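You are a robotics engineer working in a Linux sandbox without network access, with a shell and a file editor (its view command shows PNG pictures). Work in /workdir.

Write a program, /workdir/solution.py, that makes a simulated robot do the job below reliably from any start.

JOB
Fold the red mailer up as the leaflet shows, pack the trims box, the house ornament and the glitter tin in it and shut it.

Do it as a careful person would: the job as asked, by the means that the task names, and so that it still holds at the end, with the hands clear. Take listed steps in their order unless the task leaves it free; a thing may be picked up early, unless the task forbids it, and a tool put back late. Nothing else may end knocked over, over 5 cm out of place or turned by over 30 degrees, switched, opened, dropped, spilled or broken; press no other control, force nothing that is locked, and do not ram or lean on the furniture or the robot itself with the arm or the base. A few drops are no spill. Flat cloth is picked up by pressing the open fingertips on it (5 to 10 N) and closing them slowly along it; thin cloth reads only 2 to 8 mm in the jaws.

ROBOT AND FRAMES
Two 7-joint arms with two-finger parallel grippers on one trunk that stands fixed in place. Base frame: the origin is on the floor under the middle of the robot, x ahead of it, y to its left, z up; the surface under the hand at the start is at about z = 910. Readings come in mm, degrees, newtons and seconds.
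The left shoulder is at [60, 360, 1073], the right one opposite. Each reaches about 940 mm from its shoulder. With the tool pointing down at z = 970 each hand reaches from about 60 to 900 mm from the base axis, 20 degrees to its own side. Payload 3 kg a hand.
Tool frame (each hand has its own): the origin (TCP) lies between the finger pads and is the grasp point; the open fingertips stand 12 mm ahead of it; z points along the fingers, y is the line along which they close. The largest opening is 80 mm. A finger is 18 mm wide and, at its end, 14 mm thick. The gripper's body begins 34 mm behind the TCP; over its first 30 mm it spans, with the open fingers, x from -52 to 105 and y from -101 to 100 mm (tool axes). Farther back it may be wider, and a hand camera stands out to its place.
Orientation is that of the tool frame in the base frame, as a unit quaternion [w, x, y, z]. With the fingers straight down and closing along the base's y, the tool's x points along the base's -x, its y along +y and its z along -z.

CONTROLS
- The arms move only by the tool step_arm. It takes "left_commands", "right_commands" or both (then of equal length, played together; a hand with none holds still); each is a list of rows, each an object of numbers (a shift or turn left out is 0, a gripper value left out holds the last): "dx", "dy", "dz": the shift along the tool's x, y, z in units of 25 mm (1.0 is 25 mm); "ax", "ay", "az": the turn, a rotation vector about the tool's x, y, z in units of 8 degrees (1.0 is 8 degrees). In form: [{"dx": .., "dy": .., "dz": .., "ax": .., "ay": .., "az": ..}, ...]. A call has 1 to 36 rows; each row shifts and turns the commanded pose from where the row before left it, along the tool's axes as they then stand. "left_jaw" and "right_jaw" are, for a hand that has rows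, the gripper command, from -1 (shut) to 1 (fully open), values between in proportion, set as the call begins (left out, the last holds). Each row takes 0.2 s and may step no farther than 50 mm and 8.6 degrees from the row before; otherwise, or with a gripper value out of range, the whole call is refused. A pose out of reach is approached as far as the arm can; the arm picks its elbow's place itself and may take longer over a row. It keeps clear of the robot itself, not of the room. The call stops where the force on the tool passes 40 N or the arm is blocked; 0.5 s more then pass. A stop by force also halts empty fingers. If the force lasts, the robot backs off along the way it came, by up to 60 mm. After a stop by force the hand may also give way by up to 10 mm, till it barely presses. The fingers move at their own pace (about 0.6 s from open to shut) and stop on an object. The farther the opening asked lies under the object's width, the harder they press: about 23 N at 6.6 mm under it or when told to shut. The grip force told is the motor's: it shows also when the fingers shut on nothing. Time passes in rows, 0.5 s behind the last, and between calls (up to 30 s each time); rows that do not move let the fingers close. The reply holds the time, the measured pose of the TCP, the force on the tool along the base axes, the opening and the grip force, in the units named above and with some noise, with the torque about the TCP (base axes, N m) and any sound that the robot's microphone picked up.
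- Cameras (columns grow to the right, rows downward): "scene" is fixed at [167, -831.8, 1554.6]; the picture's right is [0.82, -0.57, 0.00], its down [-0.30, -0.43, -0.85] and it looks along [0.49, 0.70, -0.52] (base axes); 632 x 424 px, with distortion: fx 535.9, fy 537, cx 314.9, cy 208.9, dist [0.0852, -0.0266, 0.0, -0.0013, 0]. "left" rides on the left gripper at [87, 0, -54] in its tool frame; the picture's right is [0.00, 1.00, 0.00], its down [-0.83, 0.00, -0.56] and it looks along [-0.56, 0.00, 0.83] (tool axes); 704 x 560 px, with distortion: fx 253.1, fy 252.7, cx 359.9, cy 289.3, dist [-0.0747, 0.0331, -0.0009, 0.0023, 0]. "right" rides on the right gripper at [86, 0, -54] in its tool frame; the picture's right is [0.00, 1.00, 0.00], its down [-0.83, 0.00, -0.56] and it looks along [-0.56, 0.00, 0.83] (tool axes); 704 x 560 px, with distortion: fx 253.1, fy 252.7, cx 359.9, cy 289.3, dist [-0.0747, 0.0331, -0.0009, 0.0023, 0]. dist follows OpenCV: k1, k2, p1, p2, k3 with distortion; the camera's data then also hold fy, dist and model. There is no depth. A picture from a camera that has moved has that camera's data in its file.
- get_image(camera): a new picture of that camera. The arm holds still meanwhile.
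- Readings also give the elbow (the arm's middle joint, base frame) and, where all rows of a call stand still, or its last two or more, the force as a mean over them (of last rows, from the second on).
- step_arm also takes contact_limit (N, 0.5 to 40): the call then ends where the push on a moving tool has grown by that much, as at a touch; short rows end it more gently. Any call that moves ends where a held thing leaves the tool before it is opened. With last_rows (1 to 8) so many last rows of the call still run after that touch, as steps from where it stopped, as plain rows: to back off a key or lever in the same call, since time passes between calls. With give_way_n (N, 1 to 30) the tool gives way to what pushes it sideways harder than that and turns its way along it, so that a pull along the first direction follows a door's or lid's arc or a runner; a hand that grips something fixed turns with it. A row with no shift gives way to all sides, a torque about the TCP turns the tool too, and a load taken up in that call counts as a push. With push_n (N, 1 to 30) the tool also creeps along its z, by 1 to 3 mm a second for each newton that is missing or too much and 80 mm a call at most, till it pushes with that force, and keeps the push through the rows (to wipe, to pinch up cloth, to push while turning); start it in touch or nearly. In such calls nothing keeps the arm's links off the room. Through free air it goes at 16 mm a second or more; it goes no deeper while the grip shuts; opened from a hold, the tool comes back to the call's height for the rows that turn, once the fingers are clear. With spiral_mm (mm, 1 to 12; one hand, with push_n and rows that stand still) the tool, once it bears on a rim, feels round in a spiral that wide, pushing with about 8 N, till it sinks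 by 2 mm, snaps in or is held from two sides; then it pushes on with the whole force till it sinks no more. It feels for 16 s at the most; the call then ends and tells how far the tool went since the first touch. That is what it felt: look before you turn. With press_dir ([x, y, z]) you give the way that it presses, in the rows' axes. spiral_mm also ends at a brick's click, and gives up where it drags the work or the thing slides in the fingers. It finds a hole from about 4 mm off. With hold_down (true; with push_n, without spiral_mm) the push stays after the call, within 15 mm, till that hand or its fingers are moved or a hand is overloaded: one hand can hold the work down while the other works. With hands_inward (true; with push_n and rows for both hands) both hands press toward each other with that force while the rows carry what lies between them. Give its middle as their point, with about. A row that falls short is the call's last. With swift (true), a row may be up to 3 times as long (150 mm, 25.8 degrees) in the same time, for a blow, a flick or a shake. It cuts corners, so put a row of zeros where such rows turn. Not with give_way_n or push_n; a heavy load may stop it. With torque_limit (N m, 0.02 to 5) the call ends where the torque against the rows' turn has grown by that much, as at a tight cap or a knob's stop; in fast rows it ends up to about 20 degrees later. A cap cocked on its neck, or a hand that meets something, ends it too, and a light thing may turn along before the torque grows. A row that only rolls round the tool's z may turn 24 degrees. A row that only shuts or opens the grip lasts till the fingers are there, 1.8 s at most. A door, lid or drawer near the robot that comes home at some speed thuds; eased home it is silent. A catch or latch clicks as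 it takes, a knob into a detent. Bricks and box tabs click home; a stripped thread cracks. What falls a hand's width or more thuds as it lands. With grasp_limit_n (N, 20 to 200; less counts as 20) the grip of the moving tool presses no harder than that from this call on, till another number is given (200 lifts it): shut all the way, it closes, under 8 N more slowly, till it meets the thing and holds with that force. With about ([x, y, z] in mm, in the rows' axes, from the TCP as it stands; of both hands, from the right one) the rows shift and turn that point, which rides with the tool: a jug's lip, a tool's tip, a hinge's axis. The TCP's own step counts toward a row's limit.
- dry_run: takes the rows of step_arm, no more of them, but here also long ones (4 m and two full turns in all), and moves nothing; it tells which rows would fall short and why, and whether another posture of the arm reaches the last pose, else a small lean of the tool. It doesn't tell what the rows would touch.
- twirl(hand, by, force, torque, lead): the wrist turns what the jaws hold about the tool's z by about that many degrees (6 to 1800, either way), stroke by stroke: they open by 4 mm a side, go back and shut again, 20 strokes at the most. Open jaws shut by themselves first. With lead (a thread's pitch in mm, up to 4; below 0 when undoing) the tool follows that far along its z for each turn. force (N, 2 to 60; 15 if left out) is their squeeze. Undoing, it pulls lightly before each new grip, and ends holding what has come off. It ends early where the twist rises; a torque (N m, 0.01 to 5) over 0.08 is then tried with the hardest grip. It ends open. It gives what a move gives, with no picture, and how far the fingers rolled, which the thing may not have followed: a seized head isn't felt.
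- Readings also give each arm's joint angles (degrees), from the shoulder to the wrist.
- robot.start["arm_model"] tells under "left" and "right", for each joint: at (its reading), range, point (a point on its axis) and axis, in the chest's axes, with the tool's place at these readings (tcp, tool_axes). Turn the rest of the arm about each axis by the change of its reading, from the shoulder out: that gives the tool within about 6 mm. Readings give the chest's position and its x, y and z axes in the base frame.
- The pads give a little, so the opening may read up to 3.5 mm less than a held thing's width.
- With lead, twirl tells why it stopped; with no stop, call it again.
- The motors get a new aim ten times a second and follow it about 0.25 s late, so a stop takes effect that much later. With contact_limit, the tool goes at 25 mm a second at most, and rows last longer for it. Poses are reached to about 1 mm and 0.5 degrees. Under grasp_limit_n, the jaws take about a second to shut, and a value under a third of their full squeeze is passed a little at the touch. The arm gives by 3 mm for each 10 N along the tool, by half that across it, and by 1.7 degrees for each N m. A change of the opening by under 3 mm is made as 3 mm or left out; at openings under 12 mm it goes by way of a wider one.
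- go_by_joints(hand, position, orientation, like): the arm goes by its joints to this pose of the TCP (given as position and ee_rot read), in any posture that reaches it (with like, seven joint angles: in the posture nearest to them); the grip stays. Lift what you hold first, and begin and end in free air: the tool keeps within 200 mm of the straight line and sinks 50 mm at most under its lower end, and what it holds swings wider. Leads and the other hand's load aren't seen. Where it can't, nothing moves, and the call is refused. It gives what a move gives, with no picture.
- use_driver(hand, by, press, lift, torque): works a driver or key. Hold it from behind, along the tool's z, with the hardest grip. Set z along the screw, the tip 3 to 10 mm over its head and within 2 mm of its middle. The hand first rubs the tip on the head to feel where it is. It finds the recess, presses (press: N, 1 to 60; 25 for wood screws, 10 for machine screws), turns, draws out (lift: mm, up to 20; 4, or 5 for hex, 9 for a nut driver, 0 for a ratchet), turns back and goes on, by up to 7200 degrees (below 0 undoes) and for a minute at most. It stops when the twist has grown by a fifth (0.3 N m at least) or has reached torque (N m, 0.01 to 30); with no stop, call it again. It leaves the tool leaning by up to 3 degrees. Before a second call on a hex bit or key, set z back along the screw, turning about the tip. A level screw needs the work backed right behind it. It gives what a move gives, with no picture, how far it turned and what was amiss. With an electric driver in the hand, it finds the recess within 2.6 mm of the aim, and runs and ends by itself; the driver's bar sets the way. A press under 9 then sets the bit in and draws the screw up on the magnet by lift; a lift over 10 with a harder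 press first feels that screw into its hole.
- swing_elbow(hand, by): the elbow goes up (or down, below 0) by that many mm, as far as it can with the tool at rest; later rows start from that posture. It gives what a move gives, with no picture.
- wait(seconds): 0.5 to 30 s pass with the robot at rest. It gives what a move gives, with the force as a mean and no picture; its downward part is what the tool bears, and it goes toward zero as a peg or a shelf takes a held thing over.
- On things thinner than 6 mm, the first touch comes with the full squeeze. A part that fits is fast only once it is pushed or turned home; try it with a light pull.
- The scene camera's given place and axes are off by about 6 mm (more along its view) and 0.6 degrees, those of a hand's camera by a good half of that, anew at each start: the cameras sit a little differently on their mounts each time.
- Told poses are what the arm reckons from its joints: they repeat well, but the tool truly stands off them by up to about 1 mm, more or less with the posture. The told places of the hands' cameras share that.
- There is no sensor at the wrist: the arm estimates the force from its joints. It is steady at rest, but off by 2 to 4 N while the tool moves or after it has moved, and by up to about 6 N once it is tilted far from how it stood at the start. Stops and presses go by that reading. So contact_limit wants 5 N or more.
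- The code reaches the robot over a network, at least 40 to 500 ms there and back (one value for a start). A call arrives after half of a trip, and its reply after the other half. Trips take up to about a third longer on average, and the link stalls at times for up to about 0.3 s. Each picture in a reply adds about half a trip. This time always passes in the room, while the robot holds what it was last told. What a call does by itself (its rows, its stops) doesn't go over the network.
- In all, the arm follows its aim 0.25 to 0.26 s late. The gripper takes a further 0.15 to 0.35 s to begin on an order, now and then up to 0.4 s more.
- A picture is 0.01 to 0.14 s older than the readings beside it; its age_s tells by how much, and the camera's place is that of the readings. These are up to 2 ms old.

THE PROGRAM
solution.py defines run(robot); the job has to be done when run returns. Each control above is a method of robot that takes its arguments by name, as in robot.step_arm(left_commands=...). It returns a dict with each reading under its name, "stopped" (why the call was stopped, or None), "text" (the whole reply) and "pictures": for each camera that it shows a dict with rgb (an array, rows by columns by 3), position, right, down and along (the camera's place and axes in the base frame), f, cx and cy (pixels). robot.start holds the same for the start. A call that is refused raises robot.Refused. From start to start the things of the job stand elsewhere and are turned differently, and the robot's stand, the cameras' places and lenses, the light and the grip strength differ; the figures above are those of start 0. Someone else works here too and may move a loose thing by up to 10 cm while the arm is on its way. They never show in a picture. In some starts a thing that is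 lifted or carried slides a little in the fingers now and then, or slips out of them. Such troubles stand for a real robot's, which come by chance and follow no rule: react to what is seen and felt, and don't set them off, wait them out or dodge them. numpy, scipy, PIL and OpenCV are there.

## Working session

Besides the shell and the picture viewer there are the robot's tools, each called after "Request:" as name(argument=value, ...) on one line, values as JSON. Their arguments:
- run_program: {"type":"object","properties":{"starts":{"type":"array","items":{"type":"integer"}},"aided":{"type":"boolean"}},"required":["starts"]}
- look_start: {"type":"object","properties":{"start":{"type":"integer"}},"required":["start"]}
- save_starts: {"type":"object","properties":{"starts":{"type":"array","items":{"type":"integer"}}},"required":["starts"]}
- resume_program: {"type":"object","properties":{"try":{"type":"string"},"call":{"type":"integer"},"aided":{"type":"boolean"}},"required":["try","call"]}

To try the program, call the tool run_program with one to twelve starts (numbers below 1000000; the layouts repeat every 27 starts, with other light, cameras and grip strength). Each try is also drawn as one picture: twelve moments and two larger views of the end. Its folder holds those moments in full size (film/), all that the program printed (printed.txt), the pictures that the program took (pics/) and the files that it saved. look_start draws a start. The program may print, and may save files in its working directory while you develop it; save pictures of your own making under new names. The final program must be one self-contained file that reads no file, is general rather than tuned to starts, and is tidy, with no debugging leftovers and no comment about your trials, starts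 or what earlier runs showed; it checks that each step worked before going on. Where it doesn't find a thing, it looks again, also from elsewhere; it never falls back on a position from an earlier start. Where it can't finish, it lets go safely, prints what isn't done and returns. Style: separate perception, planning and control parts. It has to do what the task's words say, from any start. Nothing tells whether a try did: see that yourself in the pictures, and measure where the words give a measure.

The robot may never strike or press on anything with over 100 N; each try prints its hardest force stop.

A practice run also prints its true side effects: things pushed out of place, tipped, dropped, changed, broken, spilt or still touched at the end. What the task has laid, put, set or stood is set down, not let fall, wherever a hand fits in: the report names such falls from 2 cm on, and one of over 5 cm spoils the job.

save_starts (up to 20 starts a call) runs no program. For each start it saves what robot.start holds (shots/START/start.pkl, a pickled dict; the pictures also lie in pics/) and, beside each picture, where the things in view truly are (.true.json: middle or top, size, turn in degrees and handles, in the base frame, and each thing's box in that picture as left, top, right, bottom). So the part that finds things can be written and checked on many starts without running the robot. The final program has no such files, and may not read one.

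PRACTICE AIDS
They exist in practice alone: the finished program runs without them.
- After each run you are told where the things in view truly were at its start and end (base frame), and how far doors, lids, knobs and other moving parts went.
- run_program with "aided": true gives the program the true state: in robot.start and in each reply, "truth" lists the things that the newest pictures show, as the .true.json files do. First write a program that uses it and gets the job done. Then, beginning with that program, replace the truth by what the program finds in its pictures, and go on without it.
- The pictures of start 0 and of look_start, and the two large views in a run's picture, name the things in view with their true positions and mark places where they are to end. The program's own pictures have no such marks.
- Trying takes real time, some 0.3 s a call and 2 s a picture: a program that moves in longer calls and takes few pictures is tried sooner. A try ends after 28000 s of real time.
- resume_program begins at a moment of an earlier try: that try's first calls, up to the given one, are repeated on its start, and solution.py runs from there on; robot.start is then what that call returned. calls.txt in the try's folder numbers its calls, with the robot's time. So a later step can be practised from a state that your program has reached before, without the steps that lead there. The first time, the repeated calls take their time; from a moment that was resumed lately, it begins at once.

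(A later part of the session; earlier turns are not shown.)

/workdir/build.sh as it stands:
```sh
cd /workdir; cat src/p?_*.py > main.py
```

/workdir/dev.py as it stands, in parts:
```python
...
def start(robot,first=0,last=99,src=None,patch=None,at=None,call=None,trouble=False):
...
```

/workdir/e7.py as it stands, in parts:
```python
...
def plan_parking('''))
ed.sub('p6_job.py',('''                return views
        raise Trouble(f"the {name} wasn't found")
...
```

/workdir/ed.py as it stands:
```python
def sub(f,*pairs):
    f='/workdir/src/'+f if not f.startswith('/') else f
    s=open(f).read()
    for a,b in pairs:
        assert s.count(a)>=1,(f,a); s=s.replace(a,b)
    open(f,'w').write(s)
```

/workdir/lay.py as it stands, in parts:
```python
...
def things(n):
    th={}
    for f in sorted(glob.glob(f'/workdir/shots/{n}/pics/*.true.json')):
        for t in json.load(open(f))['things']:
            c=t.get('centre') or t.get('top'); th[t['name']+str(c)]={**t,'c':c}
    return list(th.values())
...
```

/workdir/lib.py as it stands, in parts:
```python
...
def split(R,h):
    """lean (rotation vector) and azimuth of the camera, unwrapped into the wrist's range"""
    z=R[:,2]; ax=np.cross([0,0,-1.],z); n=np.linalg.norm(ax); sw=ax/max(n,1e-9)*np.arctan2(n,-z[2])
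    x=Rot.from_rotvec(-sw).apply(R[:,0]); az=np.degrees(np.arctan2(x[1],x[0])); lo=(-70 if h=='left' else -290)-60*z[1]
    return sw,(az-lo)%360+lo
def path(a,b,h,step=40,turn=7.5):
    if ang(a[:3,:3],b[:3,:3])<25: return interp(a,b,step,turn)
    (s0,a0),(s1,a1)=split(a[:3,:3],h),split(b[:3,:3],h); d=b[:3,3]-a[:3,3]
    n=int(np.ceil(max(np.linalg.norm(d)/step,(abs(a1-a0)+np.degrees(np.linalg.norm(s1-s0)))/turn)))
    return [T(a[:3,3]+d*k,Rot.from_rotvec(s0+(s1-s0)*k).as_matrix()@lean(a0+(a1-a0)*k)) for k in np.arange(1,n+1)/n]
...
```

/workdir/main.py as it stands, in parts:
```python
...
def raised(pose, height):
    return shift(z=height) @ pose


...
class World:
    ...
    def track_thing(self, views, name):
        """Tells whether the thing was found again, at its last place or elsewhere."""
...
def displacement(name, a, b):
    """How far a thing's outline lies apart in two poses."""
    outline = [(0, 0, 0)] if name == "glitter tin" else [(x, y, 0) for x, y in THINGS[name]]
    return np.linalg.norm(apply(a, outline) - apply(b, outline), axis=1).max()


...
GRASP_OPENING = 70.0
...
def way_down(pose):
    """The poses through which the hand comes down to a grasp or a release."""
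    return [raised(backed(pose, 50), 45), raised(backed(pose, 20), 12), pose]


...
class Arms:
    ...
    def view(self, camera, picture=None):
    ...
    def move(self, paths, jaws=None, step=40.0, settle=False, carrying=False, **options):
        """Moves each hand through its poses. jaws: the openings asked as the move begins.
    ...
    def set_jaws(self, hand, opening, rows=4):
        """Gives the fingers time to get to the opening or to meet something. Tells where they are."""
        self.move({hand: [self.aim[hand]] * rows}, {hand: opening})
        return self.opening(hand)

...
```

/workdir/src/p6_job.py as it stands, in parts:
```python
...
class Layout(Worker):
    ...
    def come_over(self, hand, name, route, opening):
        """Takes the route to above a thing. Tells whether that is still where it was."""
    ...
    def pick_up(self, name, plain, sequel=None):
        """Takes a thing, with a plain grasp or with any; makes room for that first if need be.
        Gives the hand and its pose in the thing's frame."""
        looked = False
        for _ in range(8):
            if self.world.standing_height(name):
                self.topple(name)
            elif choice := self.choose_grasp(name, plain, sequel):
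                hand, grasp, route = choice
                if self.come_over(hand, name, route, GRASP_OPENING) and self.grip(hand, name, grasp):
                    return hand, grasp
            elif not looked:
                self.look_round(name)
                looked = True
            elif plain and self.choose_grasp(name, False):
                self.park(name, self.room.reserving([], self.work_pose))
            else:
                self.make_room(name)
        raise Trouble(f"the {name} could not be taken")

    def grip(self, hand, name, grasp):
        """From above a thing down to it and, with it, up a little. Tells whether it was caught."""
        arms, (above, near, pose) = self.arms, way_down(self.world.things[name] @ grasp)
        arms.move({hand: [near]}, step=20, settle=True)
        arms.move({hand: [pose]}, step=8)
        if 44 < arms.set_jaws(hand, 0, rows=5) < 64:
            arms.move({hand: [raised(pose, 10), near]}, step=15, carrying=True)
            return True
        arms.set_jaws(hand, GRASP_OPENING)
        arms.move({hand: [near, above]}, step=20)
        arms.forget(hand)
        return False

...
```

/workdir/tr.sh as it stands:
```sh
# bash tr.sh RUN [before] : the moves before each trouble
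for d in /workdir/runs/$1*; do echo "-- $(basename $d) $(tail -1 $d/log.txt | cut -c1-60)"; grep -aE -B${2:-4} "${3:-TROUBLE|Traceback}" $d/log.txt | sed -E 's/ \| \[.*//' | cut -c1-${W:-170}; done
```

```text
truly, parts that move: red mailer left outer wall turns from 90 (shut) to 0 (open) degrees: -0 at the start, -0.1 to 90.3 on the way, 89.6 at the end; red mailer left back ear turns from 90 (shut) to 0 (open) degrees: 0 at the start, -22.8 to 134.2 on the way, 89.5 at the end; red mailer left wall top turns from 90 (shut) to 0 (open) degrees: 0 at the start, 0 to 99 on the way, 88.8 at the end; red mailer back wall turns from 90 (shut) to 0 (open) degrees: -0 at the start, -0.1 to 146.9 on the way, 91.1 at the end; red mailer left inner wall turns from 90 (shut) to 0 (open) degrees: 0 at the start, -0.1 to 111.7 on the way, 90.6 at the end; red mailer left front ear turns from 90 (shut) to 0 (open) degrees: -0 at the start, -28.3 to 123.7 on the way, 89.5 at the end; red mailer left lid wing turns from 90 (shut) to 0 (open) degrees: 0 at the start, -0.1 to 171.9 on the way, 90.6 at the end; red mailer front wall turns from 90 (shut) to 0 (open) degrees: -0 at the start, -0 to 147.5 on the way, 89.2 at the end

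start 90: the program ran to its end; ended at 1247 s after 692 calls; force stops 1, the hardest at 40 N; side effects: none; picture: runs/143_start90/film.png
truly, at the start (base frame, mm): red mailer middle [557.0, 134.0, 911.0], turned -87.0 degrees; trims box middle [806.0, -61.0, 919.0], turned -106.0 degrees; red mailer inside top [561.0, 134.0, 913.0], turned -87.0 degrees; house ornament middle [693.0, -179.0, 919.0], turned 176.0 degrees; glitter tin middle [803.0, -163.0, 919.0], turned -135.0 degrees; snowy tree middle [565.0, -257.0, 957.0], turned -90.0 degrees; red door gable middle [502.0, -350.0, 975.0], turned -135.0 degrees; snowy tree middle [618.0, -310.0, 957.0], turned -90.0 degrees; blue window gable middle [531.0, -380.0, 975.0], turned -135.0 degrees; red mailer left outer wall middle [549.0, 266.0, 911.0], turned to -0.0 degrees (shut 90.0, open 0.0); red mailer left wall top middle [547.0, 304.0, 911.0], turned to 0.0 degrees (shut 90.0, open 0.0); red mailer left front ear middle [463.0, 248.0, 911.0], turned to -0.0 degrees (shut 90.0, open 0.0); red mailer left inner wall middle [545.0, 340.0, 911.0], turned to 0.0 degrees (shut 90.0, open 0.0); window wall middle [472.0, -320.0, 949.0], turned -135.0 degrees; window wall middle [442.0, -290.0, 949.0], turned -135.0 degrees; red mailer left back ear middle [636.0, 258.0, 911.0], turned to 0.0 degrees (shut 90.0, open 0.0)
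truly, at the end (base frame, mm): red mailer right wall top middle [559.0, 3.0, 980.0], turned to 88.0 degrees (shut 90.0, open 0.0); red mailer left wall top middle [559.0, 193.0, 980.0], turned to 89.3 degrees (shut 90.0, open 0.0); red mailer left front ear middle [529.0, 193.0, 944.0], turned to 89.5 degrees (shut 90.0, open 0.0); red mailer right lid wing middle [561.0, 12.0, 952.0], turned to 92.8 degrees (shut 90.0, open 0.0); red mailer right outer wall middle [559.0, -1.0, 946.0], turned to 89.6 degrees (shut 90.0, open 0.0); red mailer left lid wing middle [561.0, 184.0, 952.0], turned to 93.1 degrees (shut 90.0, open 0.0); red mailer left outer wall middle [559.0, 196.0, 946.0], turned to 89.6 degrees (shut 90.0, open 0.0); red mailer right inner wall middle [559.0, 7.0, 946.0], turned to 91.4 degrees (shut 90.0, open 0.0); red mailer left inner wall middle [559.0, 189.0, 946.0], turned to 90.1 degrees (shut 90.0, open 0.0); red mailer lid middle [559.0, 98.0, 977.0], turned to 91.4 degrees (shut 90.0, open 0.0); red mailer front wall middle [505.0, 98.0, 945.0], turned to 89.2 degrees (shut 90.0, open 0.0); red mailer back wall middle [612.0, 98.0, 946.0], turned to 91.1 degrees (shut 90.0, open 0.0); window wall middle [442.0, -290.0, 949.0], turned -135.0 degrees; snowy tree middle [565.0, -257.0, 957.0], turned -90.0 degrees; window wall middle [472.0, -320.0, 949.0], turned -135.0 degrees; red door gable middle [502.0, -350.0, 975.0], turned -135.0 degrees
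truly, parts that move: red mailer left outer wall turns from 90 (shut) to 0 (open) degrees: -0 at the start, -0 to 90.4 on the way, 89.6 at the end; red mailer left wall top turns from 90 (shut) to 0 (open) degrees: 0 at the start, -0.1 to 99 on the way, 89.3 at the end; red mailer left front ear turns from 90 (shut) to 0 (open) degrees: -0 at the start, -27.9 to 126.5 on the way, 89.5 at the end; red mailer left inner wall turns from 90 (shut) to 0 (open) degrees: 0 at the start, 0 to 107 on the way, 90.1 at the end; red mailer left back ear turns from 90 (shut) to 0 (open) degrees: 0 at the start, -27.6 to 133.4 on the way, 89.5 at the end; red mailer right outer wall turns from 90 (shut) to 0 (open) degrees: -0 at the start, -1.6 to 90.4 on the way, 89.6 at the end; red mailer right wall top turns from 90 (shut) to 0 (open) degrees: 0 at the start, -0.7 to 98.9 on the way, 88 at the end; red mailer right back ear turns from 90 (shut) to 0 (open) degrees: 0 at the start, -27.6 to 134.5 on the way, 89.5 at the end
Trying to pack the trims box: stopped in row 1 (right hand): the force on the tool passed its limit at 40 N (the readings are from after the stop).

start 91: the program ran to its end; ended at 1054 s after 710 calls; force stops 0; side effects: none; picture: runs/143_start91/film.png
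truly, at the start (base frame, mm): red mailer middle [644.0, 163.0, 911.0], turned -100.0 degrees; trims box middle [775.0, -152.0, 919.0], turned -19.0 degrees; red mailer inside top [648.0, 162.0, 913.0], turned -100.0 degrees; house ornament middle [576.0, -144.0, 919.0], turned -101.0 degrees; glitter tin middle [680.0, -134.0, 919.0], turned -9.0 degrees; window wall middle [492.0, -290.0, 949.0], turned -135.0 degrees; window wall middle [522.0, -320.0, 949.0], turned -135.0 degrees; red door gable middle [552.0, -350.0, 975.0], turned -135.0 degrees; snowy tree middle [615.0, -257.0, 957.0], turned -90.0 degrees; blue window gable middle [581.0, -380.0, 975.0], turned -135.0 degrees; red mailer left front ear middle [579.0, 295.0, 911.0], turned to -0.0 degrees (shut 90.0, open 0.0); wall holder middle [537.0, -335.0, 919.0], turned -135.0 degrees; red mailer left outer wall middle [666.0, 294.0, 911.0], turned to -0.0 degrees (shut 90.0, open 0.0); red mailer left wall top middle [673.0, 331.0, 911.0], turned to 0.0 degrees (shut 90.0, open 0.0); red mailer left inner wall middle [679.0, 367.0, 911.0], turned to 0.0 degrees (shut 90.0, open 0.0); red mailer front wall middle [558.0, 178.0, 911.0], turned to 0.0 degrees (shut 90.0, open 0.0)
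truly, at the end (base frame, mm): red mailer right wall top middle [572.0, 7.0, 980.0], turned to 86.5 degrees (shut 90.0, open 0.0); red mailer left wall top middle [573.0, 197.0, 979.0], turned to 94.0 degrees (shut 90.0, open 0.0); red mailer right front ear middle [542.0, 7.0, 944.0], turned to 89.5 degrees (shut 90.0, open 0.0); red mailer right lid wing middle [574.0, 15.0, 953.0], turned to 90.4 degrees (shut 90.0, open 0.0); red mailer left lid wing middle [574.0, 188.0, 953.0], turned to 92.2 degrees (shut 90.0, open 0.0); red mailer right outer wall middle [572.0, 3.0, 946.0], turned to 89.6 degrees (shut 90.0, open 0.0); red mailer left outer wall middle [573.0, 200.0, 946.0], turned to 89.6 degrees (shut 90.0, open 0.0); red mailer right inner wall middle [572.0, 10.0, 946.0], turned to 92.9 degrees (shut 90.0, open 0.0); red mailer left inner wall middle [573.0, 193.0, 946.0], turned to 85.3 degrees (shut 90.0, open 0.0); red mailer lid middle [573.0, 102.0, 978.0], turned to 90.4 degrees (shut 90.0, open 0.0); red mailer tuck flap middle [521.0, 102.0, 946.0], turned to 89.2 degrees (shut 90.0, open 0.0); red mailer front wall middle [518.0, 102.0, 945.0], turned to 89.2 degrees (shut 90.0, open 0.0); red mailer back wall middle [626.0, 102.0, 946.0], turned to 91.1 degrees (shut 90.0, open 0.0); window wall middle [492.0, -290.0, 949.0], turned -135.0 degrees; snowy tree middle [615.0, -257.0, 957.0], turned -90.0 degrees; window wall middle [522.0, -320.0, 949.0], turned -135.0 degrees
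truly, parts that move: red mailer left front ear turns from 90 (shut) to 0 (open) degrees: -0 at the start, -27.4 to 128.1 on the way, 89.5 at the end; red mailer left outer wall turns from 90 (shut) to 0 (open) degrees: -0 at the start, -0.6 to 90.4 on the way, 89.6 at the end; red mailer left wall top turns from 90 (shut) to 0 (open) degrees: 0 at the start, 0 to 99.3 on the way, 94 at the end; red mailer left inner wall turns from 90 (shut) to 0 (open) degrees: 0 at the start, -0.1 to 98.9 on the way, 85.3 at the end; red mailer front wall turns from 90 (shut) to 0 (open) degrees: 0 at the start, 0 to 146.8 on the way, 89.2 at the end; red mailer right wall top turns from 90 (shut) to 0 (open) degrees: 0 at the start, -0.5 to 89 on the way, 86.5 at the end; red mailer right outer wall turns from 90 (shut) to 0 (open) degrees: -0 at the start, -0.1 to 90.4 on the way, 89.6 at the end; red mailer right inner wall turns from 90 (shut) to 0 (open) degrees: 0 at the start, 0 to 123.8 on the way, 92.9 at the end

start 92: the program ran to its end; ended at 1130 s after 698 calls; force stops 0; side effects: none; picture: runs/143_start92/film.png
truly, at the start (base frame, mm): red mailer middle [644.0, 201.0, 911.0], turned -108.0 degrees; trims box middle [756.0, -109.0, 919.0], turned 145.0 degrees; red mailer inside top [648.0, 200.0, 913.0], turned -108.0 degrees; house ornament middle [542.0, -161.0, 919.0], turned -127.0 degrees; glitter tin middle [477.0, 35.0, 919.0], turned -19.0 degrees; red door gable middle [502.0, -350.0, 975.0], turned -135.0 degrees; snowy tree middle [565.0, -257.0, 957.0], turned -90.0 degrees; window wall middle [472.0, -320.0, 949.0], turned -135.0 degrees; blue window gable middle [531.0, -380.0, 975.0], turned -135.0 degrees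; window wall middle [442.0, -290.0, 949.0], turned -135.0 degrees; red mailer left front ear middle [598.0, 341.0, 911.0], turned to -0.0 degrees (shut 90.0, open 0.0); snowy tree middle [618.0, -310.0, 957.0], turned -90.0 degrees; dishwasher tablet middle [620.0, 460.0, 917.0], turned -66.0 degrees; wall holder middle [487.0, -335.0, 919.0], turned -135.0 degrees; red mailer front wall middle [560.0, 228.0, 911.0], turned to 0.0 degrees (shut 90.0, open 0.0); red mailer left outer wall middle [684.0, 327.0, 911.0], turned to -0.0 degrees (shut 90.0, open 0.0)
truly, at the end (base frame, mm): red mailer right wall top middle [561.0, 5.0, 980.0], turned to 89.6 degrees (shut 90.0, open 0.0); red mailer left wall top middle [562.0, 195.0, 979.0], turned to 91.9 degrees (shut 90.0, open 0.0); red mailer right front ear middle [530.0, 5.0, 944.0], turned to 89.5 degrees (shut 90.0, open 0.0); red mailer left front ear middle [531.0, 195.0, 944.0], turned to 89.5 degrees (shut 90.0, open 0.0); red mailer right lid wing middle [562.0, 13.0, 953.0], turned to 91.3 degrees (shut 90.0, open 0.0); red mailer left lid wing middle [563.0, 186.0, 953.0], turned to 91.0 degrees (shut 90.0, open 0.0); red mailer right outer wall middle [561.0, 1.0, 946.0], turned to 89.6 degrees (shut 90.0, open 0.0); red mailer left outer wall middle [562.0, 198.0, 946.0], turned to 89.6 degrees (shut 90.0, open 0.0); red mailer right inner wall middle [561.0, 8.0, 946.0], turned to 89.8 degrees (shut 90.0, open 0.0); red mailer left inner wall middle [562.0, 191.0, 946.0], turned to 87.5 degrees (shut 90.0, open 0.0); red mailer lid middle [561.0, 100.0, 978.0], turned to 90.9 degrees (shut 90.0, open 0.0); red mailer front wall middle [507.0, 100.0, 945.0], turned to 89.3 degrees (shut 90.0, open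 0.0); red mailer tuck flap middle [510.0, 100.0, 945.0], turned to 88.7 degrees (shut 90.0, open 0.0); window wall middle [442.0, -290.0, 949.0], turned -135.0 degrees; snowy tree middle [565.0, -257.0, 957.0], turned -90.0 degrees; window wall middle [472.0, -320.0, 949.0], turned -135.0 degrees
truly, parts that move: red mailer left front ear turns from 90 (shut) to 0 (open) degrees: -0 at the start, -27.9 to 124.9 on the way, 89.5 at the end; red mailer front wall turns from 90 (shut) to 0 (open) degrees: 0 at the start, 0 to 147.3 on the way, 89.3 at the end; red mailer left outer wall turns from 90 (shut) to 0 (open) degrees: -0 at the start, -0 to 90.3 on the way, 89.6 at the end; red mailer right wall top turns from 90 (shut) to 0 (open) degrees: 0 at the start, -0.5 to 98.8 on the way, 89.6 at the end; red mailer right outer wall turns from 90 (shut) to 0 (open) degrees: -0 at the start, -1.4 to 90.4 on the way, 89.6 at the end; red mailer right inner wall turns from 90 (shut) to 0 (open) degrees: 0 at the start, 0 to 99.6 on the way, 89.8 at the end; red mailer right back ear turns from 90 (shut) to 0 (open) degrees: 0 at the start, -24.6 to 134.7 on the way, 89.5 at the end; red mailer left wall top turns from 90 (shut) to 0 (open) degrees: 0 at the start, 0 to 99.1 on the way, 91.9 at the end

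start 93: the program ran to its end; ended at 1098 s after 673 calls; force stops 1, the hardest at 40 N; side effects: none; picture: runs/143_start93/film.png
truly, at the start (base frame, mm): red mailer middle [625.0, 159.0, 911.0], turned -101.0 degrees; trims box middle [663.0, -142.0, 919.0], turned 14.0 degrees; red mailer inside top [629.0, 158.0, 913.0], turned -101.0 degrees; house ornament middle [536.0, -158.0, 919.0], turned -80.0 degrees; glitter tin middle [818.0, -93.0, 919.0], turned 151.0 degrees; snowy tree middle [565.0, -257.0, 957.0], turned -90.0 degrees; snowy tree middle [618.0, -310.0, 957.0], turned -90.0 degrees; red door gable middle [502.0, -350.0, 975.0], turned -135.0 degrees; window wall middle [472.0, -320.0, 949.0], turned -135.0 degrees; blue window gable middle [531.0, -379.0, 975.0], turned -135.0 degrees; window wall middle [442.0, -290.0, 949.0], turned -135.0 degrees; red mailer right inner wall middle [585.0, -44.0, 911.0], turned to 0.0 degrees (shut 90.0, open 0.0); wall holder middle [487.0, -335.0, 919.0], turned -135.0 degrees; red mailer right wall top middle [592.0, -8.0, 911.0], turned to 0.0 degrees (shut 90.0, open 0.0); red mailer front wall middle [539.0, 176.0, 911.0], turned to 0.0 degrees (shut 90.0, open 0.0); red mailer right outer wall middle [600.0, 29.0, 911.0], turned to -0.0 degrees (shut 90.0, open 0.0)
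truly, at the end (base frame, mm): red mailer left wall top middle [564.0, 195.0, 979.0], turned to 92.2 degrees (shut 90.0, open 0.0); red mailer right wall top middle [559.0, 5.0, 980.0], turned to 89.0 degrees (shut 90.0, open 0.0); red mailer left front ear middle [534.0, 196.0, 944.0], turned to 89.5 degrees (shut 90.0, open 0.0); red mailer left lid wing middle [565.0, 186.0, 953.0], turned to 91.5 degrees (shut 90.0, open 0.0); red mailer left outer wall middle [564.0, 199.0, 946.0], turned to 89.6 degrees (shut 90.0, open 0.0); red mailer right lid wing middle [560.0, 14.0, 953.0], turned to 91.2 degrees (shut 90.0, open 0.0); red mailer left inner wall middle [564.0, 191.0, 946.0], turned to 87.2 degrees (shut 90.0, open 0.0); red mailer right outer wall middle [559.0, 2.0, 946.0], turned to 89.6 degrees (shut 90.0, open 0.0); red mailer right inner wall middle [559.0, 9.0, 946.0], turned to 90.3 degrees (shut 90.0, open 0.0); red mailer lid middle [562.0, 100.0, 978.0], turned to 90.6 degrees (shut 90.0, open 0.0); red mailer front wall middle [507.0, 102.0, 945.0], turned to 89.3 degrees (shut 90.0, open 0.0); red mailer tuck flap middle [510.0, 102.0, 946.0], turned to 89.1 degrees (shut 90.0, open 0.0); window wall middle [442.0, -290.0, 949.0], turned -135.0 degrees; snowy tree middle [565.0, -257.0, 957.0], turned -90.0 degrees; window wall middle [472.0, -320.0, 949.0], turned -135.0 degrees; dishwasher tablet middle [620.0, 460.0, 917.0], turned -66.0 degrees
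truly, parts that move: red mailer right inner wall turns from 90 (shut) to 0 (open) degrees: 0 at the start, 0 to 104.3 on the way, 90.3 at the end; red mailer right wall top turns from 90 (shut) to 0 (open) degrees: 0 at the start, -0.6 to 98.8 on the way, 89 at the end; red mailer front wall turns from 90 (shut) to 0 (open) degrees: 0 at the start, 0 to 147.7 on the way, 89.3 at the end; red mailer right outer wall turns from 90 (shut) to 0 (open) degrees: -0 at the start, -0 to 90.4 on the way, 89.6 at the end; red mailer left outer wall turns from 90 (shut) to 0 (open) degrees: -0 at the start, -0.2 to 90.4 on the way, 89.6 at the end; red mailer left wall top turns from 90 (shut) to 0 (open) degrees: 0 at the start, 0 to 99.4 on the way, 92.2 at the end; red mailer left front ear turns from 90 (shut) to 0 (open) degrees: -0 at the start, -28.9 to 129.2 on the way, 89.5 at the end; red mailer right back ear turns from 90 (shut) to 0 (open) degrees: 0 at the start, -24.4 to 133.3 on the way, 89.5 at the end

start 94: the program ran to its end; ended at 1167 s after 662 calls; force stops 0; side effects: none; picture: runs/143_start94/film.png
truly, at the start (base frame, mm): red mailer middle [665.0, 127.0, 911.0], turned -57.0 degrees; trims box middle [809.0, -215.0, 919.0], turned -9.0 degrees; red mailer inside top [668.0, 129.0, 913.0], turned -57.0 degrees; house ornament middle [586.0, -210.0, 919.0], turned 132.0 degrees; glitter tin middle [722.0, -197.0, 919.0], turned -149.0 degrees; red mailer left front ear middle [528.0, 180.0, 911.0], turned to -0.0 degrees (shut 90.0, open 0.0); red mailer left outer wall middle [593.0, 238.0, 911.0], turned to -0.0 degrees (shut 90.0, open 0.0); red mailer left wall top middle [573.0, 270.0, 911.0], turned to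 0.0 degrees (shut 90.0, open 0.0); red mailer left inner wall middle [553.0, 301.0, 911.0], turned to 0.0 degrees (shut 90.0, open 0.0); window wall middle [492.0, -340.0, 949.0], turned -135.0 degrees; window wall middle [522.0, -370.0, 949.0], turned -135.0 degrees; red mailer left back ear middle [673.0, 274.0, 911.0], turned to 0.0 degrees (shut 90.0, open 0.0); snowy tree middle [615.0, -307.0, 957.0], turned -90.0 degrees; red mailer front wall middle [591.0, 79.0, 911.0], turned to 0.0 degrees (shut 90.0, open 0.0); red door gable middle [552.0, -400.0, 975.0], turned -135.0 degrees; wall holder middle [537.0, -385.0, 919.0], turned -135.0 degrees
truly, at the end (base frame, mm): red mailer left wall top middle [582.0, 198.0, 980.0], turned to 89.7 degrees (shut 90.0, open 0.0); red mailer right wall top middle [576.0, 8.0, 980.0], turned to 88.7 degrees (shut 90.0, open 0.0); red mailer right front ear middle [545.0, 9.0, 944.0], turned to 89.5 degrees (shut 90.0, open 0.0); red mailer left front ear middle [552.0, 199.0, 944.0], turned to 89.5 degrees (shut 90.0, open 0.0); red mailer left lid wing middle [583.0, 189.0, 953.0], turned to 92.9 degrees (shut 90.0, open 0.0); red mailer right lid wing middle [577.0, 17.0, 953.0], turned to 91.5 degrees (shut 90.0, open 0.0); red mailer left outer wall middle [582.0, 202.0, 946.0], turned to 89.6 degrees (shut 90.0, open 0.0); red mailer right outer wall middle [575.0, 5.0, 946.0], turned to 89.6 degrees (shut 90.0, open 0.0); red mailer left inner wall middle [582.0, 195.0, 946.0], turned to 89.7 degrees (shut 90.0, open 0.0); red mailer right inner wall middle [576.0, 12.0, 946.0], turned to 90.7 degrees (shut 90.0, open 0.0); red mailer lid middle [579.0, 103.0, 978.0], turned to 90.7 degrees (shut 90.0, open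 0.0); red mailer front wall middle [524.0, 105.0, 945.0], turned to 89.3 degrees (shut 90.0, open 0.0); red mailer tuck flap middle [527.0, 105.0, 946.0], turned to 88.9 degrees (shut 90.0, open 0.0); red mailer back wall middle [632.0, 101.0, 946.0], turned to 91.0 degrees (shut 90.0, open 0.0); dishwasher tablet middle [670.0, 410.0, 917.0], turned -66.0 degrees; window wall middle [492.0, -340.0, 949.0], turned -135.0 degrees
truly, parts that move: red mailer left front ear turns from 90 (shut) to 0 (open) degrees: -0 at the start, -25.5 to 125.9 on the way, 89.5 at the end; red mailer left outer wall turns from 90 (shut) to 0 (open) degrees: -0 at the start, -0 to 90.3 on the way, 89.6 at the end; red mailer left wall top turns from 90 (shut) to 0 (open) degrees: 0 at the start, 0 to 99.4 on the way, 89.7 at the end; red mailer left inner wall turns from 90 (shut) to 0 (open) degrees: 0 at the start, -0.1 to 109 on the way, 89.7 at the end; red mailer left back ear turns from 90 (shut) to 0 (open) degrees: 0 at the start, -28.1 to 136.4 on the way, 89.5 at the end; red mailer front wall turns from 90 (shut) to 0 (open) degrees: 0 at the start, 0 to 146.1 on the way, 89.3 at the end; red mailer right front ear turns from 90 (shut) to 0 (open) degrees: -0 at the start, -25.5 to 125 on the way, 89.5 at the end; red mailer right outer wall turns from 90 (shut) to 0 (open) degrees: -0 at the start, -0.6 to 90.4 on the way, 89.6 at the end

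start 95: the program ran to its end; ended at 1018 s after 669 calls; force stops 0; side effects: none; picture: runs/143_start95/film.png
truly, at the start (base frame, mm): red mailer middle [617.0, 52.0, 911.0], turned -106.0 degrees; trims box middle [737.0, -217.0, 919.0], turned -51.0 degrees; red mailer inside top [621.0, 51.0, 913.0], turned -106.0 degrees; house ornament middle [526.0, -266.0, 919.0], turned 9.0 degrees; glitter tin middle [630.0, -259.0, 919.0], turned 67.0 degrees; window wall middle [442.0, -390.0, 949.0], turned -135.0 degrees; red door gable middle [502.0, -450.0, 975.0], turned -135.0 degrees; window wall middle [472.0, -420.0, 949.0], turned -135.0 degrees; blue window gable middle [531.0, -480.0, 975.0], turned -135.0 degrees; snowy tree middle [565.0, -357.0, 957.0], turned -90.0 degrees; wall holder middle [487.0, -435.0, 919.0], turned -135.0 degrees; snowy tree middle [618.0, -410.0, 957.0], turned -90.0 degrees; red mailer right inner wall middle [560.0, -146.0, 911.0], turned to 0.0 degrees (shut 90.0, open 0.0); red mailer left front ear middle [567.0, 190.0, 911.0], turned to -0.0 degrees (shut 90.0, open 0.0); red mailer front wall middle [533.0, 76.0, 911.0], turned to 0.0 degrees (shut 90.0, open 0.0); red mailer left outer wall middle [654.0, 180.0, 911.0], turned to -0.0 degrees (shut 90.0, open 0.0)
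truly, at the end (base frame, mm): red mailer right wall top middle [557.0, -4.0, 980.0], turned to 89.9 degrees (shut 90.0, open 0.0); red mailer left wall top middle [553.0, 186.0, 980.0], turned to 89.8 degrees (shut 90.0, open 0.0); red mailer right front ear middle [526.0, -5.0, 944.0], turned to 89.5 degrees (shut 90.0, open 0.0); red mailer right lid wing middle [558.0, 4.0, 953.0], turned to 90.0 degrees (shut 90.0, open 0.0); red mailer left lid wing middle [554.0, 178.0, 953.0], turned to 90.9 degrees (shut 90.0, open 0.0); red mailer right outer wall middle [557.0, -7.0, 946.0], turned to 89.6 degrees (shut 90.0, open 0.0); red mailer left outer wall middle [553.0, 190.0, 946.0], turned to 89.6 degrees (shut 90.0, open 0.0); red mailer right inner wall middle [557.0, 0.0, 946.0], turned to 89.5 degrees (shut 90.0, open 0.0); red mailer left inner wall middle [553.0, 183.0, 946.0], turned to 89.6 degrees (shut 90.0, open 0.0); red mailer lid middle [555.0, 91.0, 978.0], turned to 90.7 degrees (shut 90.0, open 0.0); red mailer front wall middle [500.0, 90.0, 945.0], turned to 89.2 degrees (shut 90.0, open 0.0); red mailer tuck flap middle [503.0, 90.0, 946.0], turned to 88.9 degrees (shut 90.0, open 0.0); red mailer back wall middle [608.0, 92.0, 946.0], turned to 91.1 degrees (shut 90.0, open 0.0); dishwasher tablet middle [620.0, 360.0, 917.0], turned -66.0 degrees; dishwasher tablet middle [635.0, 420.0, 917.0], turned -78.0 degrees; dishwasher program dial middle [453.0, 315.0, 797.0], turned to 0.0 degrees (shut 0.0, open 240.0)
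truly, parts that move: red mailer right inner wall turns from 90 (shut) to 0 (open) degrees: 0 at the start, 0 to 104.8 on the way, 89.5 at the end; red mailer left front ear turns from 90 (shut) to 0 (open) degrees: -0 at the start, -28.4 to 124.2 on the way, 89.5 at the end; red mailer front wall turns from 90 (shut) to 0 (open) degrees: 0 at the start, 0 to 147.6 on the way, 89.2 at the end; red mailer left outer wall turns from 90 (shut) to 0 (open) degrees: -0 at the start, -0.1 to 90.3 on the way, 89.6 at the end; red mailer right back ear turns from 90 (shut) to 0 (open) degrees: 0 at the start, -19.5 to 135 on the way, 89.5 at the end; red mailer left wall top turns from 90 (shut) to 0 (open) degrees: 0 at the start, -0.1 to 99.1 on the way, 89.8 at the end; red mailer right wall top turns from 90 (shut) to 0 (open) degrees: 0 at the start, -0.6 to 98.2 on the way, 89.9 at the end; red mailer right outer wall turns from 90 (shut) to 0 (open) degrees: -0 at the start, -0.3 to 90.3 on the way, 89.6 at the end
Trying to pack the house ornament: the thing left the fingers.
Trying to pack the glitter tin: the thing left the fingers.
```

```bash
cd /workdir; for s in 84 85 86 87 88 89 90 91 92 93 94 95; do echo -n "$s: "; for n in trims house glitter; do grep -a "INBOX $n" runs/143_start$s/log.txt | tail -1 | sed 's/.*INBOX//' | tr '\n' ' '; done; grep -ac 'click' runs/143_start$s/log.txt; done; W=200 bash tr.sh 143_start90 9 '40 N' | head -24;  W=200 bash tr.sh 143_start93 3 '40 N'
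```

```text
84:  trims box [-56.1   3.   -2. ]  house ornament [54.   2.9  0. ]  glitter tin [-2. -2. -0.] 2
85:  trims box [-54.    2.7  -2. ]  house ornament [56.1  3.   0. ]  glitter tin [-2.1 -3.  -0. ] 2
86:  trims box [-55.   3.  -1.]  house ornament [53.  3.  0.]  glitter tin [ 2. -3. -0.] 2
87:  trims box [-55.   3.  -2.]  house ornament [54.  2.  1.]  glitter tin [-1. -1.  0.] 2
88:  trims box [-54.   5.  -2.]  house ornament [53.  4.  3.]  glitter tin [ 0. -3. -0.] 2
89:  trims box [-54.   2.  -4.]  house ornament [55.  3.  2.]  glitter tin [ 1. -1. -0.] 2
90:  trims box [-55.1   3.   -2. ]  house ornament [54.  4.  2.]  glitter tin [ 0. -3. -0.] 2
91:  trims box [-54.1   6.1  -2. ]  house ornament [54.   1.9  0. ]  glitter tin [ 1. -1.  0.] 2
92:  trims box [-55.   4.  -2.]  house ornament [54.  4.  2.]  glitter tin [ 1. -2. -0.] 2
93:  trims box [-54.4   6.2  -2. ]  house ornament [55.8  7.  -1. ]  glitter tin [ 2.  -0.9 -0. ] 2
94:  trims box [-55.   3.  -1.]  house ornament [54.1  3.1  1. ]  glitter tin [-0. -2. -0.] 2
95:  trims box [-56.   5.  -1.]  house ornament [55.  5.  2.]  glitter tin [-1. -1. -0.] 2
-- 143_start90 == END call 692 t=1245
  .#398 t=699 stand_by>travel:1799 l p[ 430  390 1200] F[ 0 -1 -1] w29.6 g0 
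  .#400 t=710 stand_by>travel:1799 l p[ 430  390 1201] F[ 0  0 -2] w29.6 g0 
  .#403 t=718 pick_up>come_over:1912 r p[ 774  -51 1012] F[ 2 -2 -1] w69.9 g0 
 #404 trims box True [ 807  -60 -105] err (array([1.4, 0.6, 0. , 1.4]), 0) [259.9 242.1   9. ]
  .#406 MOVED trims box [ 806  -61  919 -106] -> [ 773  -17  919 -107    0] since 404
  .#406 t=720 pick_up>grip:1942 r p[790 -56 956] F[ 1 -2 -1] w69.9 g0 
  .#407 t=722 pick_up>grip:1943 r p[799 -56 941] F[-9 -4 21] w69.6 g0 
  .#408 MOVED trims box [ 776  -16  919 -107] -> [ 777  -29  919 -108    0] since 407
  .#408 t=724 pick_up>grip:1944 r p[802 -57 943] F[-2 -1  2] w0.0 g0 
  #408 pick_up>grip:1944 stopped in row 1 (right hand): the force on the tool passed its limit at 40 N (the readings are from after the
== TROUBLE #408 stopped in row 1 (right hand): the force on the tool passed its limit at 40 N (the readings are from after the stop)
-- 143_start93 == END call 673 t=1098
  .#128 t=209 raise_back_wall>crease_back_wall:2154 l p[ 653  295 1039] F[ 3  2 -3] w80.0 g0 llw=4 row=1 rfe=-7 l=2 bw=48
  .#130 t=215 raise_back_wall>crease_back_wall:2155 l p[474 301 994] F[5 6 2] w80.0 g0 llw=7 lfe=-9 rbe=-2 rfe=-7 l=9 lbe=-2
  .#132 t=216 crease_back_wall>ease_off:1614 r p[550 -12 927] F[ 2 -2  2] w59.7 g0 llw=7 lfe=-9 rbe=-3 rfe=-7 l=8 lbe=-3
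  #132 crease_back_wall>ease_off:1614 stopped in row 2 (right hand): the force on the tool passed its limit at 40 N (the readings are from after the
```

```bash
cd /workdir && cat src/p3_world.py | sed -n '60,135p'; python - <<'E'
import glob,re,numpy as np
out=[]
for f in sorted(glob.glob('/workdir/runs/1[0-4]*/log.txt')):
    if int(f.split('/')[3][:3])<105: continue
    for l in open(f,errors='ignore'):
        if 'put_in>carry' in l and 'HELD' in l:
            m=re.search(r'HELD\[(.*?)\] tilt (\d+)',l); q=np.array(m.group(1).split(),float); out.append((f.split('/')[3],l.split()[0],*q,int(m.group(2))))
A=np.array([o[2:] for o in out]); print(len(A),np.percentile(abs(A),[50,90,99,100],axis=0))
for o in out:
    if abs(o[2])>8 or o[5]>12: print(o)
E
```

```text
    def _measure_folds(self, views, state, share, suspects):
        """Tries every angle for the creases whose panels don't clearly show where the state has them."""
        overlap, angles, changed = Overlap(views), np.arange(-15.0, 127, 3), []
        expected, found = rim_support(views, state)
        for name in suspects:
            if name in self.locked or found @ BEYOND[name] > 0.65 * expected @ BEYOND[name] + 2:
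                continue
            options = [{**state, name: angle} for angle in (state[name], *angles)]
            supports = [rim_support(views, option) for option in options]
            scores = np.array([np.dot((-0.45, 1), support).sum() + overlap(option) / 10
                               for support, option in zip(supports, options)])
            best = scores.argmax()
            if scores[best] > scores[0] + 3.5 and supports[best][1] @ BEYOND[name] > 4:
                state, (expected, found) = options[best], supports[best]
                changed.append(name)
        return self._fit(views, state, changed) if changed else (state, share)

    def find_things(self, views, names, height=0.0):
        """Searches the counter for things. Gives the names of those that were not found."""
        grid, z = Grid((350, 1020), (-600, 600), 3.0), self.state["z"] + height + THING_HEIGHT
        missing = []
        for name, guesses in search_things(views, self.state, names, grid, z).items():
            pose, match = max((fit_thing(views, self.state, name, guess) for guess in guesses), key=lambda fit: fit[1])
            if match > GOOD_MATCH[name]:
                self.things[name] = pose
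                self.rests.pop(name, None)
            else:
                missing.append(name)
        return missing

    def find_fallen(self, views, name, ways=None):
        """Tells whether a thing that doesn't show its top was found. ways: how it may rest, if that is known."""
        match, pose, rest = search_fallen(views, self.state, name, ways or list(rests(name)))
        if match > 0.62:
            self.things[name], self.rests[name] = pose, rest
        return match > 0.62

    def standing_height(self, name):
        """How high a thing is that has come to stand on an edge; 0 if it lies flat."""
        height = apply(self.rests.get(name, np.eye(4)), body_points(name))[:, 2].max()
        return height * (height > 2 * THING_HEIGHT)

    def track_packed(self, views):
        """Follows the things in the box, which slide about when that is jolted."""
        for name, last in self.packed.items():
            guesses = [self.mailer @ shift(u, v) @ last for u in (0, -7, 7, -14, 14) for v in (0, -8, 8)]
            pose, match = max((fit_thing(views, self.state, name, guess) for guess in guesses), key=lambda fit: fit[1])
            if match > 0.84 and name not in self.rests:
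                self.things[name], self.packed[name] = pose, inverse(self.mailer) @ pose

    def outer_edge(self, name):
        """How far to the side a packed thing reaches, where the lid's wings come down deepest."""
        u, v, _ = apply(self.packed[name], wire_points(body_points(name), 21)).T
        return np.abs(u[np.abs(v) < 28]).max(initial=0)

    def track_thing(self, views, name):
        """Tells whether the thing was found again, at its last place or elsewhere."""
        if name in self.rests:
            return self.find_fallen(views, name, [self.rests[name]])
        pose, match = fit_thing(views, self.state, name, self.things[name])
        if match > GOOD_MATCH[name] - 0.25 * (displacement(name, pose, self.things[name]) < 9):
            self.things[name] = pose
            return True
        return not self.find_things(views, [name])


def displacement(name, a, b):
    """How far a thing's outline lies apart in two poses."""
    outline = [(0, 0, 0)] if name == "glitter tin" else [(x, y, 0) for x, y in THINGS[name]]
    return np.linalg.norm(apply(a, outline) - apply(b, outline), axis=1).max()


GOOD_MATCH = {"trims box": 0.82, "house ornament": 0.82, "glitter tin": 0.66}
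158 [[  1.5     0.3     7.95   20.   ]
 [  5.3     0.7     9.     20.   ]
 [  6.5     1.1    13.846  81.34 ]
 [  6.5     1.2    15.3   180.   ]]
('112_start41', '.#486', np.float64(-0.9), np.float64(-0.2), np.float64(8.1), 20)
('112_start41', '.#613', np.float64(2.0), np.float64(-0.4), np.float64(7.0), 19)
('114_start41', '.#488', np.float64(-1.0), np.float64(-1.1), np.float64(7.1), 20)
('114_start41', '.#591', np.float64(-6.3), np.float64(0.3), np.float64(8.8), 20)
('116_start41', '.#531', np.float64(-0.5), np.float64(-0.5), np.float64(7.7), 160)
('116_start41', '.#636', np.float64(-6.5), np.float64(-0.2), np.float64(8.9), 20)
('116_start41', '.#1079', np.float64(0.4), np.float64(-0.6), np.float64(8.3), 180)
('117_start41', '.#446', np.float64(-1.2), np.float64(-0.8), np.float64(8.1), 20)
('119_start50', '.#465', np.float64(-3.7), np.float64(0.9), np.float64(7.3), 20)
('119_start50', '.#466', np.float64(-3.0), np.float64(-0.2), np.float64(7.7), 20)
('119_start50', '.#496', np.float64(-5.8), np.float64(-0.6), np.float64(9.0), 20)
('119_start55', '.#484', np.float64(-0.3), np.float64(-0.2), np.float64(7.2), 20)
('119_start55', '.#515', np.float64(-5.2), np.float64(1.0), np.float64(9.3), 20)
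('129_start61', '.#433', np.float64(1.3), np.float64(0.4), np.float64(7.2), 20)
('129_start61', '.#470', np.float64(5.3), np.float64(0.7), np.float64(6.5), 20)
('129_start62', '.#466', np.float64(0.6), np.float64(0.2), np.float64(8.2), 20)
('129_start62', '.#525', np.float64(-4.1), np.float64(-0.1), np.float64(8.4), 20)
('129_start63', '.#429', np.float64(-0.5), np.float64(0.6), np.float64(7.6), 20)
('129_start63', '.#459', np.float64(3.1), np.float64(-0.4), np.float64(8.4), 20)
('129_start63', '.#461', np.float64(3.0), np.float64(-0.2), np.float64(7.7), 20)
('129_start64', '.#732', np.float64(-1.6), np.float64(-0.2), np.float64(8.7), 20)
('129_start64', '.#790', np.float64(3.5), np.float64(-0.4), np.float64(7.3), 20)
('129_start64', '.#792', np.float64(2.9), np.float64(-0.5), np.float64(7.0), 20)
('129_start65', '.#496', np.float64(-0.3), np.float64(0.2), np.float64(7.4), 20)
('129_start65', '.#554', np.float64(3.5), np.float64(1.1), np.float64(7.4), 20)
('129_start65', '.#556', np.float64(3.2), np.float64(1.1), np.float64(7.3), 20)
('129_start66', '.#405', np.float64(0.4), np.float64(-0.6), np.float64(8.1), 20)
('129_start66', '.#407', np.float64(0.1), np.float64(-0.1), np.float64(7.8), 20)
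('129_start66', '.#465', np.float64(2.6), np.float64(-0.2), np.float64(7.8), 21)
('129_start66', '.#467', np.float64(1.9), np.float64(-0.5), np.float64(7.7), 20)
('129_start67', '.#430', np.float64(-0.2), np.float64(-0.7), np.float64(7.8), 20)
('129_start67', '.#460', np.float64(-5.8), np.float64(-0.3), np.float64(8.3), 20)
('129_start67', '.#462', np.float64(-6.5), np.float64(-0.3), np.float64(8.5), 20)
('129_start68', '.#412', np.float64(-0.7), np.float64(-0.4), np.float64(8.2), 20)
('129_start68', '.#470', np.float64(3.3), np.float64(-0.6), np.float64(6.8), 20)
('129_start69', '.#536', np.float64(-0.2), np.float64(-0.3), np.float64(11.2), 20)
('129_start69', '.#594', np.float64(2.7), np.float64(-0.2), np.float64(7.7), 20)
('129_start70', '.#549', np.float64(-0.3), np.float64(-0.2), np.float64(15.3), 20)
('129_start70', '.#550', np.float64(-0.3), np.float64(0.2), np.float64(15.1), 20)
('129_start70', '.#580', np.float64(3.1), np.float64(0.1), np.float64(7.8), 20)
('129_start71', '.#465', np.float64(1.5), np.float64(-0.2), np.float64(7.6), 20)
('129_start71', '.#620', np.float64(3.7), np.float64(-0.2), np.float64(7.3), 20)
('133_start72', '.#412', np.float64(-0.1), np.float64(-0.8), np.float64(6.9), 20)
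('133_start72', '.#442', np.float64(-6.5), np.float64(0.3), np.float64(7.6), 20)
('133_start73', '.#498', np.float64(-1.3), np.float64(0.7), np.float64(7.8), 20)
('133_start73', '.#500', np.float64(-1.5), np.float64(0.1), np.float64(7.5), 20)
('133_start73', '.#530', np.float64(-5.9), np.float64(0.2), np.float64(8.6), 20)
('133_start74', '.#437', np.float64(-2.5), np.float64(-0.4), np.float64(6.8), 20)
('133_start74', '.#439', np.float64(-2.6), np.float64(0.1), np.float64(7.2), 20)
('133_start74', '.#508', np.float64(-5.3), np.float64(-0.1), np.float64(8.0), 20)
('133_start75', '.#481', np.float64(-0.3), np.float64(0.6), np.float64(7.0), 20)
('133_start75', '.#540', np.float64(-5.0), np.float64(0.7), np.float64(8.0), 20)
('133_start76', '.#425', np.float64(-0.1), np.float64(0.3), np.float64(7.4), 20)
('133_start76', '.#484', np.float64(-4.8), np.float64(0.5), np.float64(8.4), 20)
('133_start77', '.#427', np.float64(-2.9), np.float64(0.3), np.float64(8.3), 20)
('133_start77', '.#429', np.float64(-2.5), np.float64(0.5), np.float64(7.6), 20)
('133_start77', '.#459', np.float64(3.4), np.float64(0.3), np.float64(8.1), 20)
('133_start77', '.#461', np.float64(3.8), np.float64(0.2), np.float64(7.2), 20)
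('133_start78', '.#472', np.float64(0.4), np.float64(-0.1), np.float64(7.2), 20)
('133_start78', '.#503', np.float64(-6.1), np.float64(-0.1), np.float64(9.6), 22)
('133_start78', '.#505', np.float64(-6.2), np.float64(0.2), np.float64(10.2), 20)
('133_start79', '.#456', np.float64(1.6), np.float64(0.5), np.float64(7.9), 20)
('133_start79', '.#515', np.float64(-3.7), np.float64(-0.1), np.float64(9.1), 20)
('133_start80', '.#429', np.float64(-0.2), np.float64(0.1), np.float64(7.9), 20)
('133_start80', '.#459', np.float64(3.9), np.float64(0.9), np.float64(7.9), 20)
('133_start80', '.#461', np.float64(3.9), np.float64(0.6), np.float64(8.1), 20)
('133_start81', '.#407', np.float64(-1.7), np.float64(0.4), np.float64(8.2), 20)
('133_start81', '.#437', np.float64(-5.2), np.float64(0.6), np.float64(8.3), 20)
('133_start82', '.#435', np.float64(-0.6), np.float64(-0.4), np.float64(8.3), 20)
('133_start82', '.#465', np.float64(-5.0), np.float64(-0.5), np.float64(7.7), 20)
('133_start83', '.#451', np.float64(-1.7), np.float64(0.1), np.float64(9.1), 20)
('133_start83', '.#482', np.float64(-5.8), np.float64(-0.5), np.float64(8.2), 20)
('143_start84', '.#411', np.float64(-1.7), np.float64(-0.6), np.float64(7.3), 20)
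('143_start84', '.#458', np.float64(4.3), np.float64(-0.4), np.float64(6.6), 20)
('143_start84', '.#460', np.float64(3.7), np.float64(-0.7), np.float64(6.4), 20)
('143_start85', '.#407', np.float64(0.5), np.float64(0.1), np.float64(7.4), 20)
('143_start85', '.#437', np.float64(2.8), np.float64(0.2), np.float64(7.8), 21)
('143_start85', '.#439', np.float64(3.5), np.float64(-0.1), np.float64(8.1), 20)
('143_start86', '.#477', np.float64(-2.0), np.float64(-0.4), np.float64(8.4), 20)
('143_start86', '.#507', np.float64(3.7), np.float64(-0.3), np.float64(7.5), 20)
('143_start86', '.#509', np.float64(3.7), np.float64(-0.5), np.float64(7.2), 20)
('143_start87', '.#487', np.float64(-0.8), np.float64(0.5), np.float64(8.4), 20)
('143_start87', '.#488', np.float64(-1.5), np.float64(0.3), np.float64(8.0), 20)
('143_start87', '.#519', np.float64(-5.6), np.float64(0.0), np.float64(8.9), 22)
('143_start87', '.#521', np.float64(-5.3), np.float64(-0.7), np.float64(9.2), 20)
('143_start88', '.#459', np.float64(-1.2), np.float64(-0.2), np.float64(7.7), 20)
('143_start88', '.#489', np.float64(3.7), np.float64(0.5), np.float64(7.5), 19)
('143_start89', '.#429', np.float64(-0.6), np.float64(-0.2), np.float64(7.9), 20)
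('143_start89', '.#489', np.float64(-4.8), np.float64(0.1), np.float64(8.0), 20)
('143_start90', '.#484', np.float64(1.0), np.float64(-0.1), np.float64(8.2), 20)
('143_start90', '.#514', np.float64(3.7), np.float64(-0.2), np.float64(7.4), 20)
('143_start90', '.#516', np.float64(3.7), np.float64(-0.0), np.float64(7.7), 20)
('143_start91', '.#473', np.float64(-1.8), np.float64(-0.3), np.float64(9.3), 20)
('143_start91', '.#474', np.float64(-2.3), np.float64(-0.6), np.float64(9.5), 20)
('143_start91', '.#533', np.float64(4.5), np.float64(0.2), np.float64(7.0), 21)
('143_start91', '.#535', np.float64(3.8), np.float64(-0.1), np.float64(7.6), 20)
('143_start92', '.#462', np.float64(-1.8), np.float64(-0.1), np.float64(7.4), 20)
('143_start92', '.#521', np.float64(-5.5), np.float64(-0.6), np.float64(8.3), 20)
('143_start92', '.#523', np.float64(-6.4), np.float64(-1.1), np.float64(9.0), 20)
('143_start93', '.#406', np.float64(-3.1), np.float64(0.2), np.float64(8.1), 20)
('143_start93', '.#408', np.float64(-3.0), np.float64(0.3), np.float64(8.1), 20)
('143_start93', '.#467', np.float64(0.5), np.float64(-0.6), np.float64(8.0), 20)
('143_start93', '.#469', np.float64(1.0), np.float64(0.3), np.float64(7.7), 20)
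('143_start94', '.#456', np.float64(0.4), np.float64(0.2), np.float64(8.5), 20)
('143_start94', '.#486', np.float64(-5.4), np.float64(1.2), np.float64(9.1), 22)
('143_start94', '.#488', np.float64(-4.8), np.float64(0.2), np.float64(9.3), 20)
('143_start95', '.#394', np.float64(-0.2), np.float64(-0.2), np.float64(8.6), 20)
('143_start95', '.#474', np.float64(4.4), np.float64(-0.1), np.float64(6.4), 20)
```

```bash
cd /workdir && python - <<'E'
import ed
ed.sub('p6_job.py',("""        looked = False
        for _ in range(8):""","""        looked, wary = False, True
        for _ in range(8):"""),
("""                if self.come_over(hand, name, route, GRASP_OPENING) and self.grip(hand, name, grasp):
                    return hand, grasp
""","""                if self.come_over(hand, name, route, GRASP_OPENING):
                    if self.grip(hand, name, grasp, wary):
                        return hand, grasp
                    wary = False
"""),
("""    def grip(self, hand, name, grasp):
        \"\"\"From above a thing down to it and, with it, up a little. Tells whether it was caught.\"\"\"
        arms, (above, near, pose) = self.arms, way_down(self.world.things[name] @ grasp)
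        arms.move({hand: [near]}, step=20, settle=True)
        arms.move({hand: [pose]}, step=8)
        if 44 < arms.set_jaws(hand, 0, rows=5) < 64:
            arms.move({hand: [raised(pose, 10), near]}, step=15, carrying=True)
            return True
        arms.set_jaws(hand, GRASP_OPENING)
""","""    def grip(self, hand, name, grasp, wary):
        \"\"\"From above a thing down to it and, with it, up a little. Tells whether it was caught.
        wary: a last look from close by has to show it in its place.\"\"\"
        arms, world, place = self.arms, self.world, self.world.things[name]
        above, near, pose = way_down(place @ grasp)
        arms.move({hand: [near]}, step=20, settle=True)
        if not wary or world.track_thing([arms.view(hand)], name) and displacement(name, place, world.things[name]) < 8:
            arms.move({hand: [pose]}, step=8, contact_limit=12)
            if 44 < arms.set_jaws(hand, 0, rows=5) < 64:
                arms.move({hand: [raised(pose, 10), near]}, step=15, carrying=True)
                return True
            arms.set_jaws(hand, GRASP_OPENING)
"""))
E
bash build.sh; grep -a '== [89] ' runs/143_start90/log.txt
cat > solution.py <<'E'
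import sys; sys.path.insert(0,'/workdir')
import dev
def run(robot): dev.start(robot,8,11,'143_start90')
E
```

```text
== 8 pack the trims box call 388 t=679
== 9 pack the house ornament call 500 t=887
```

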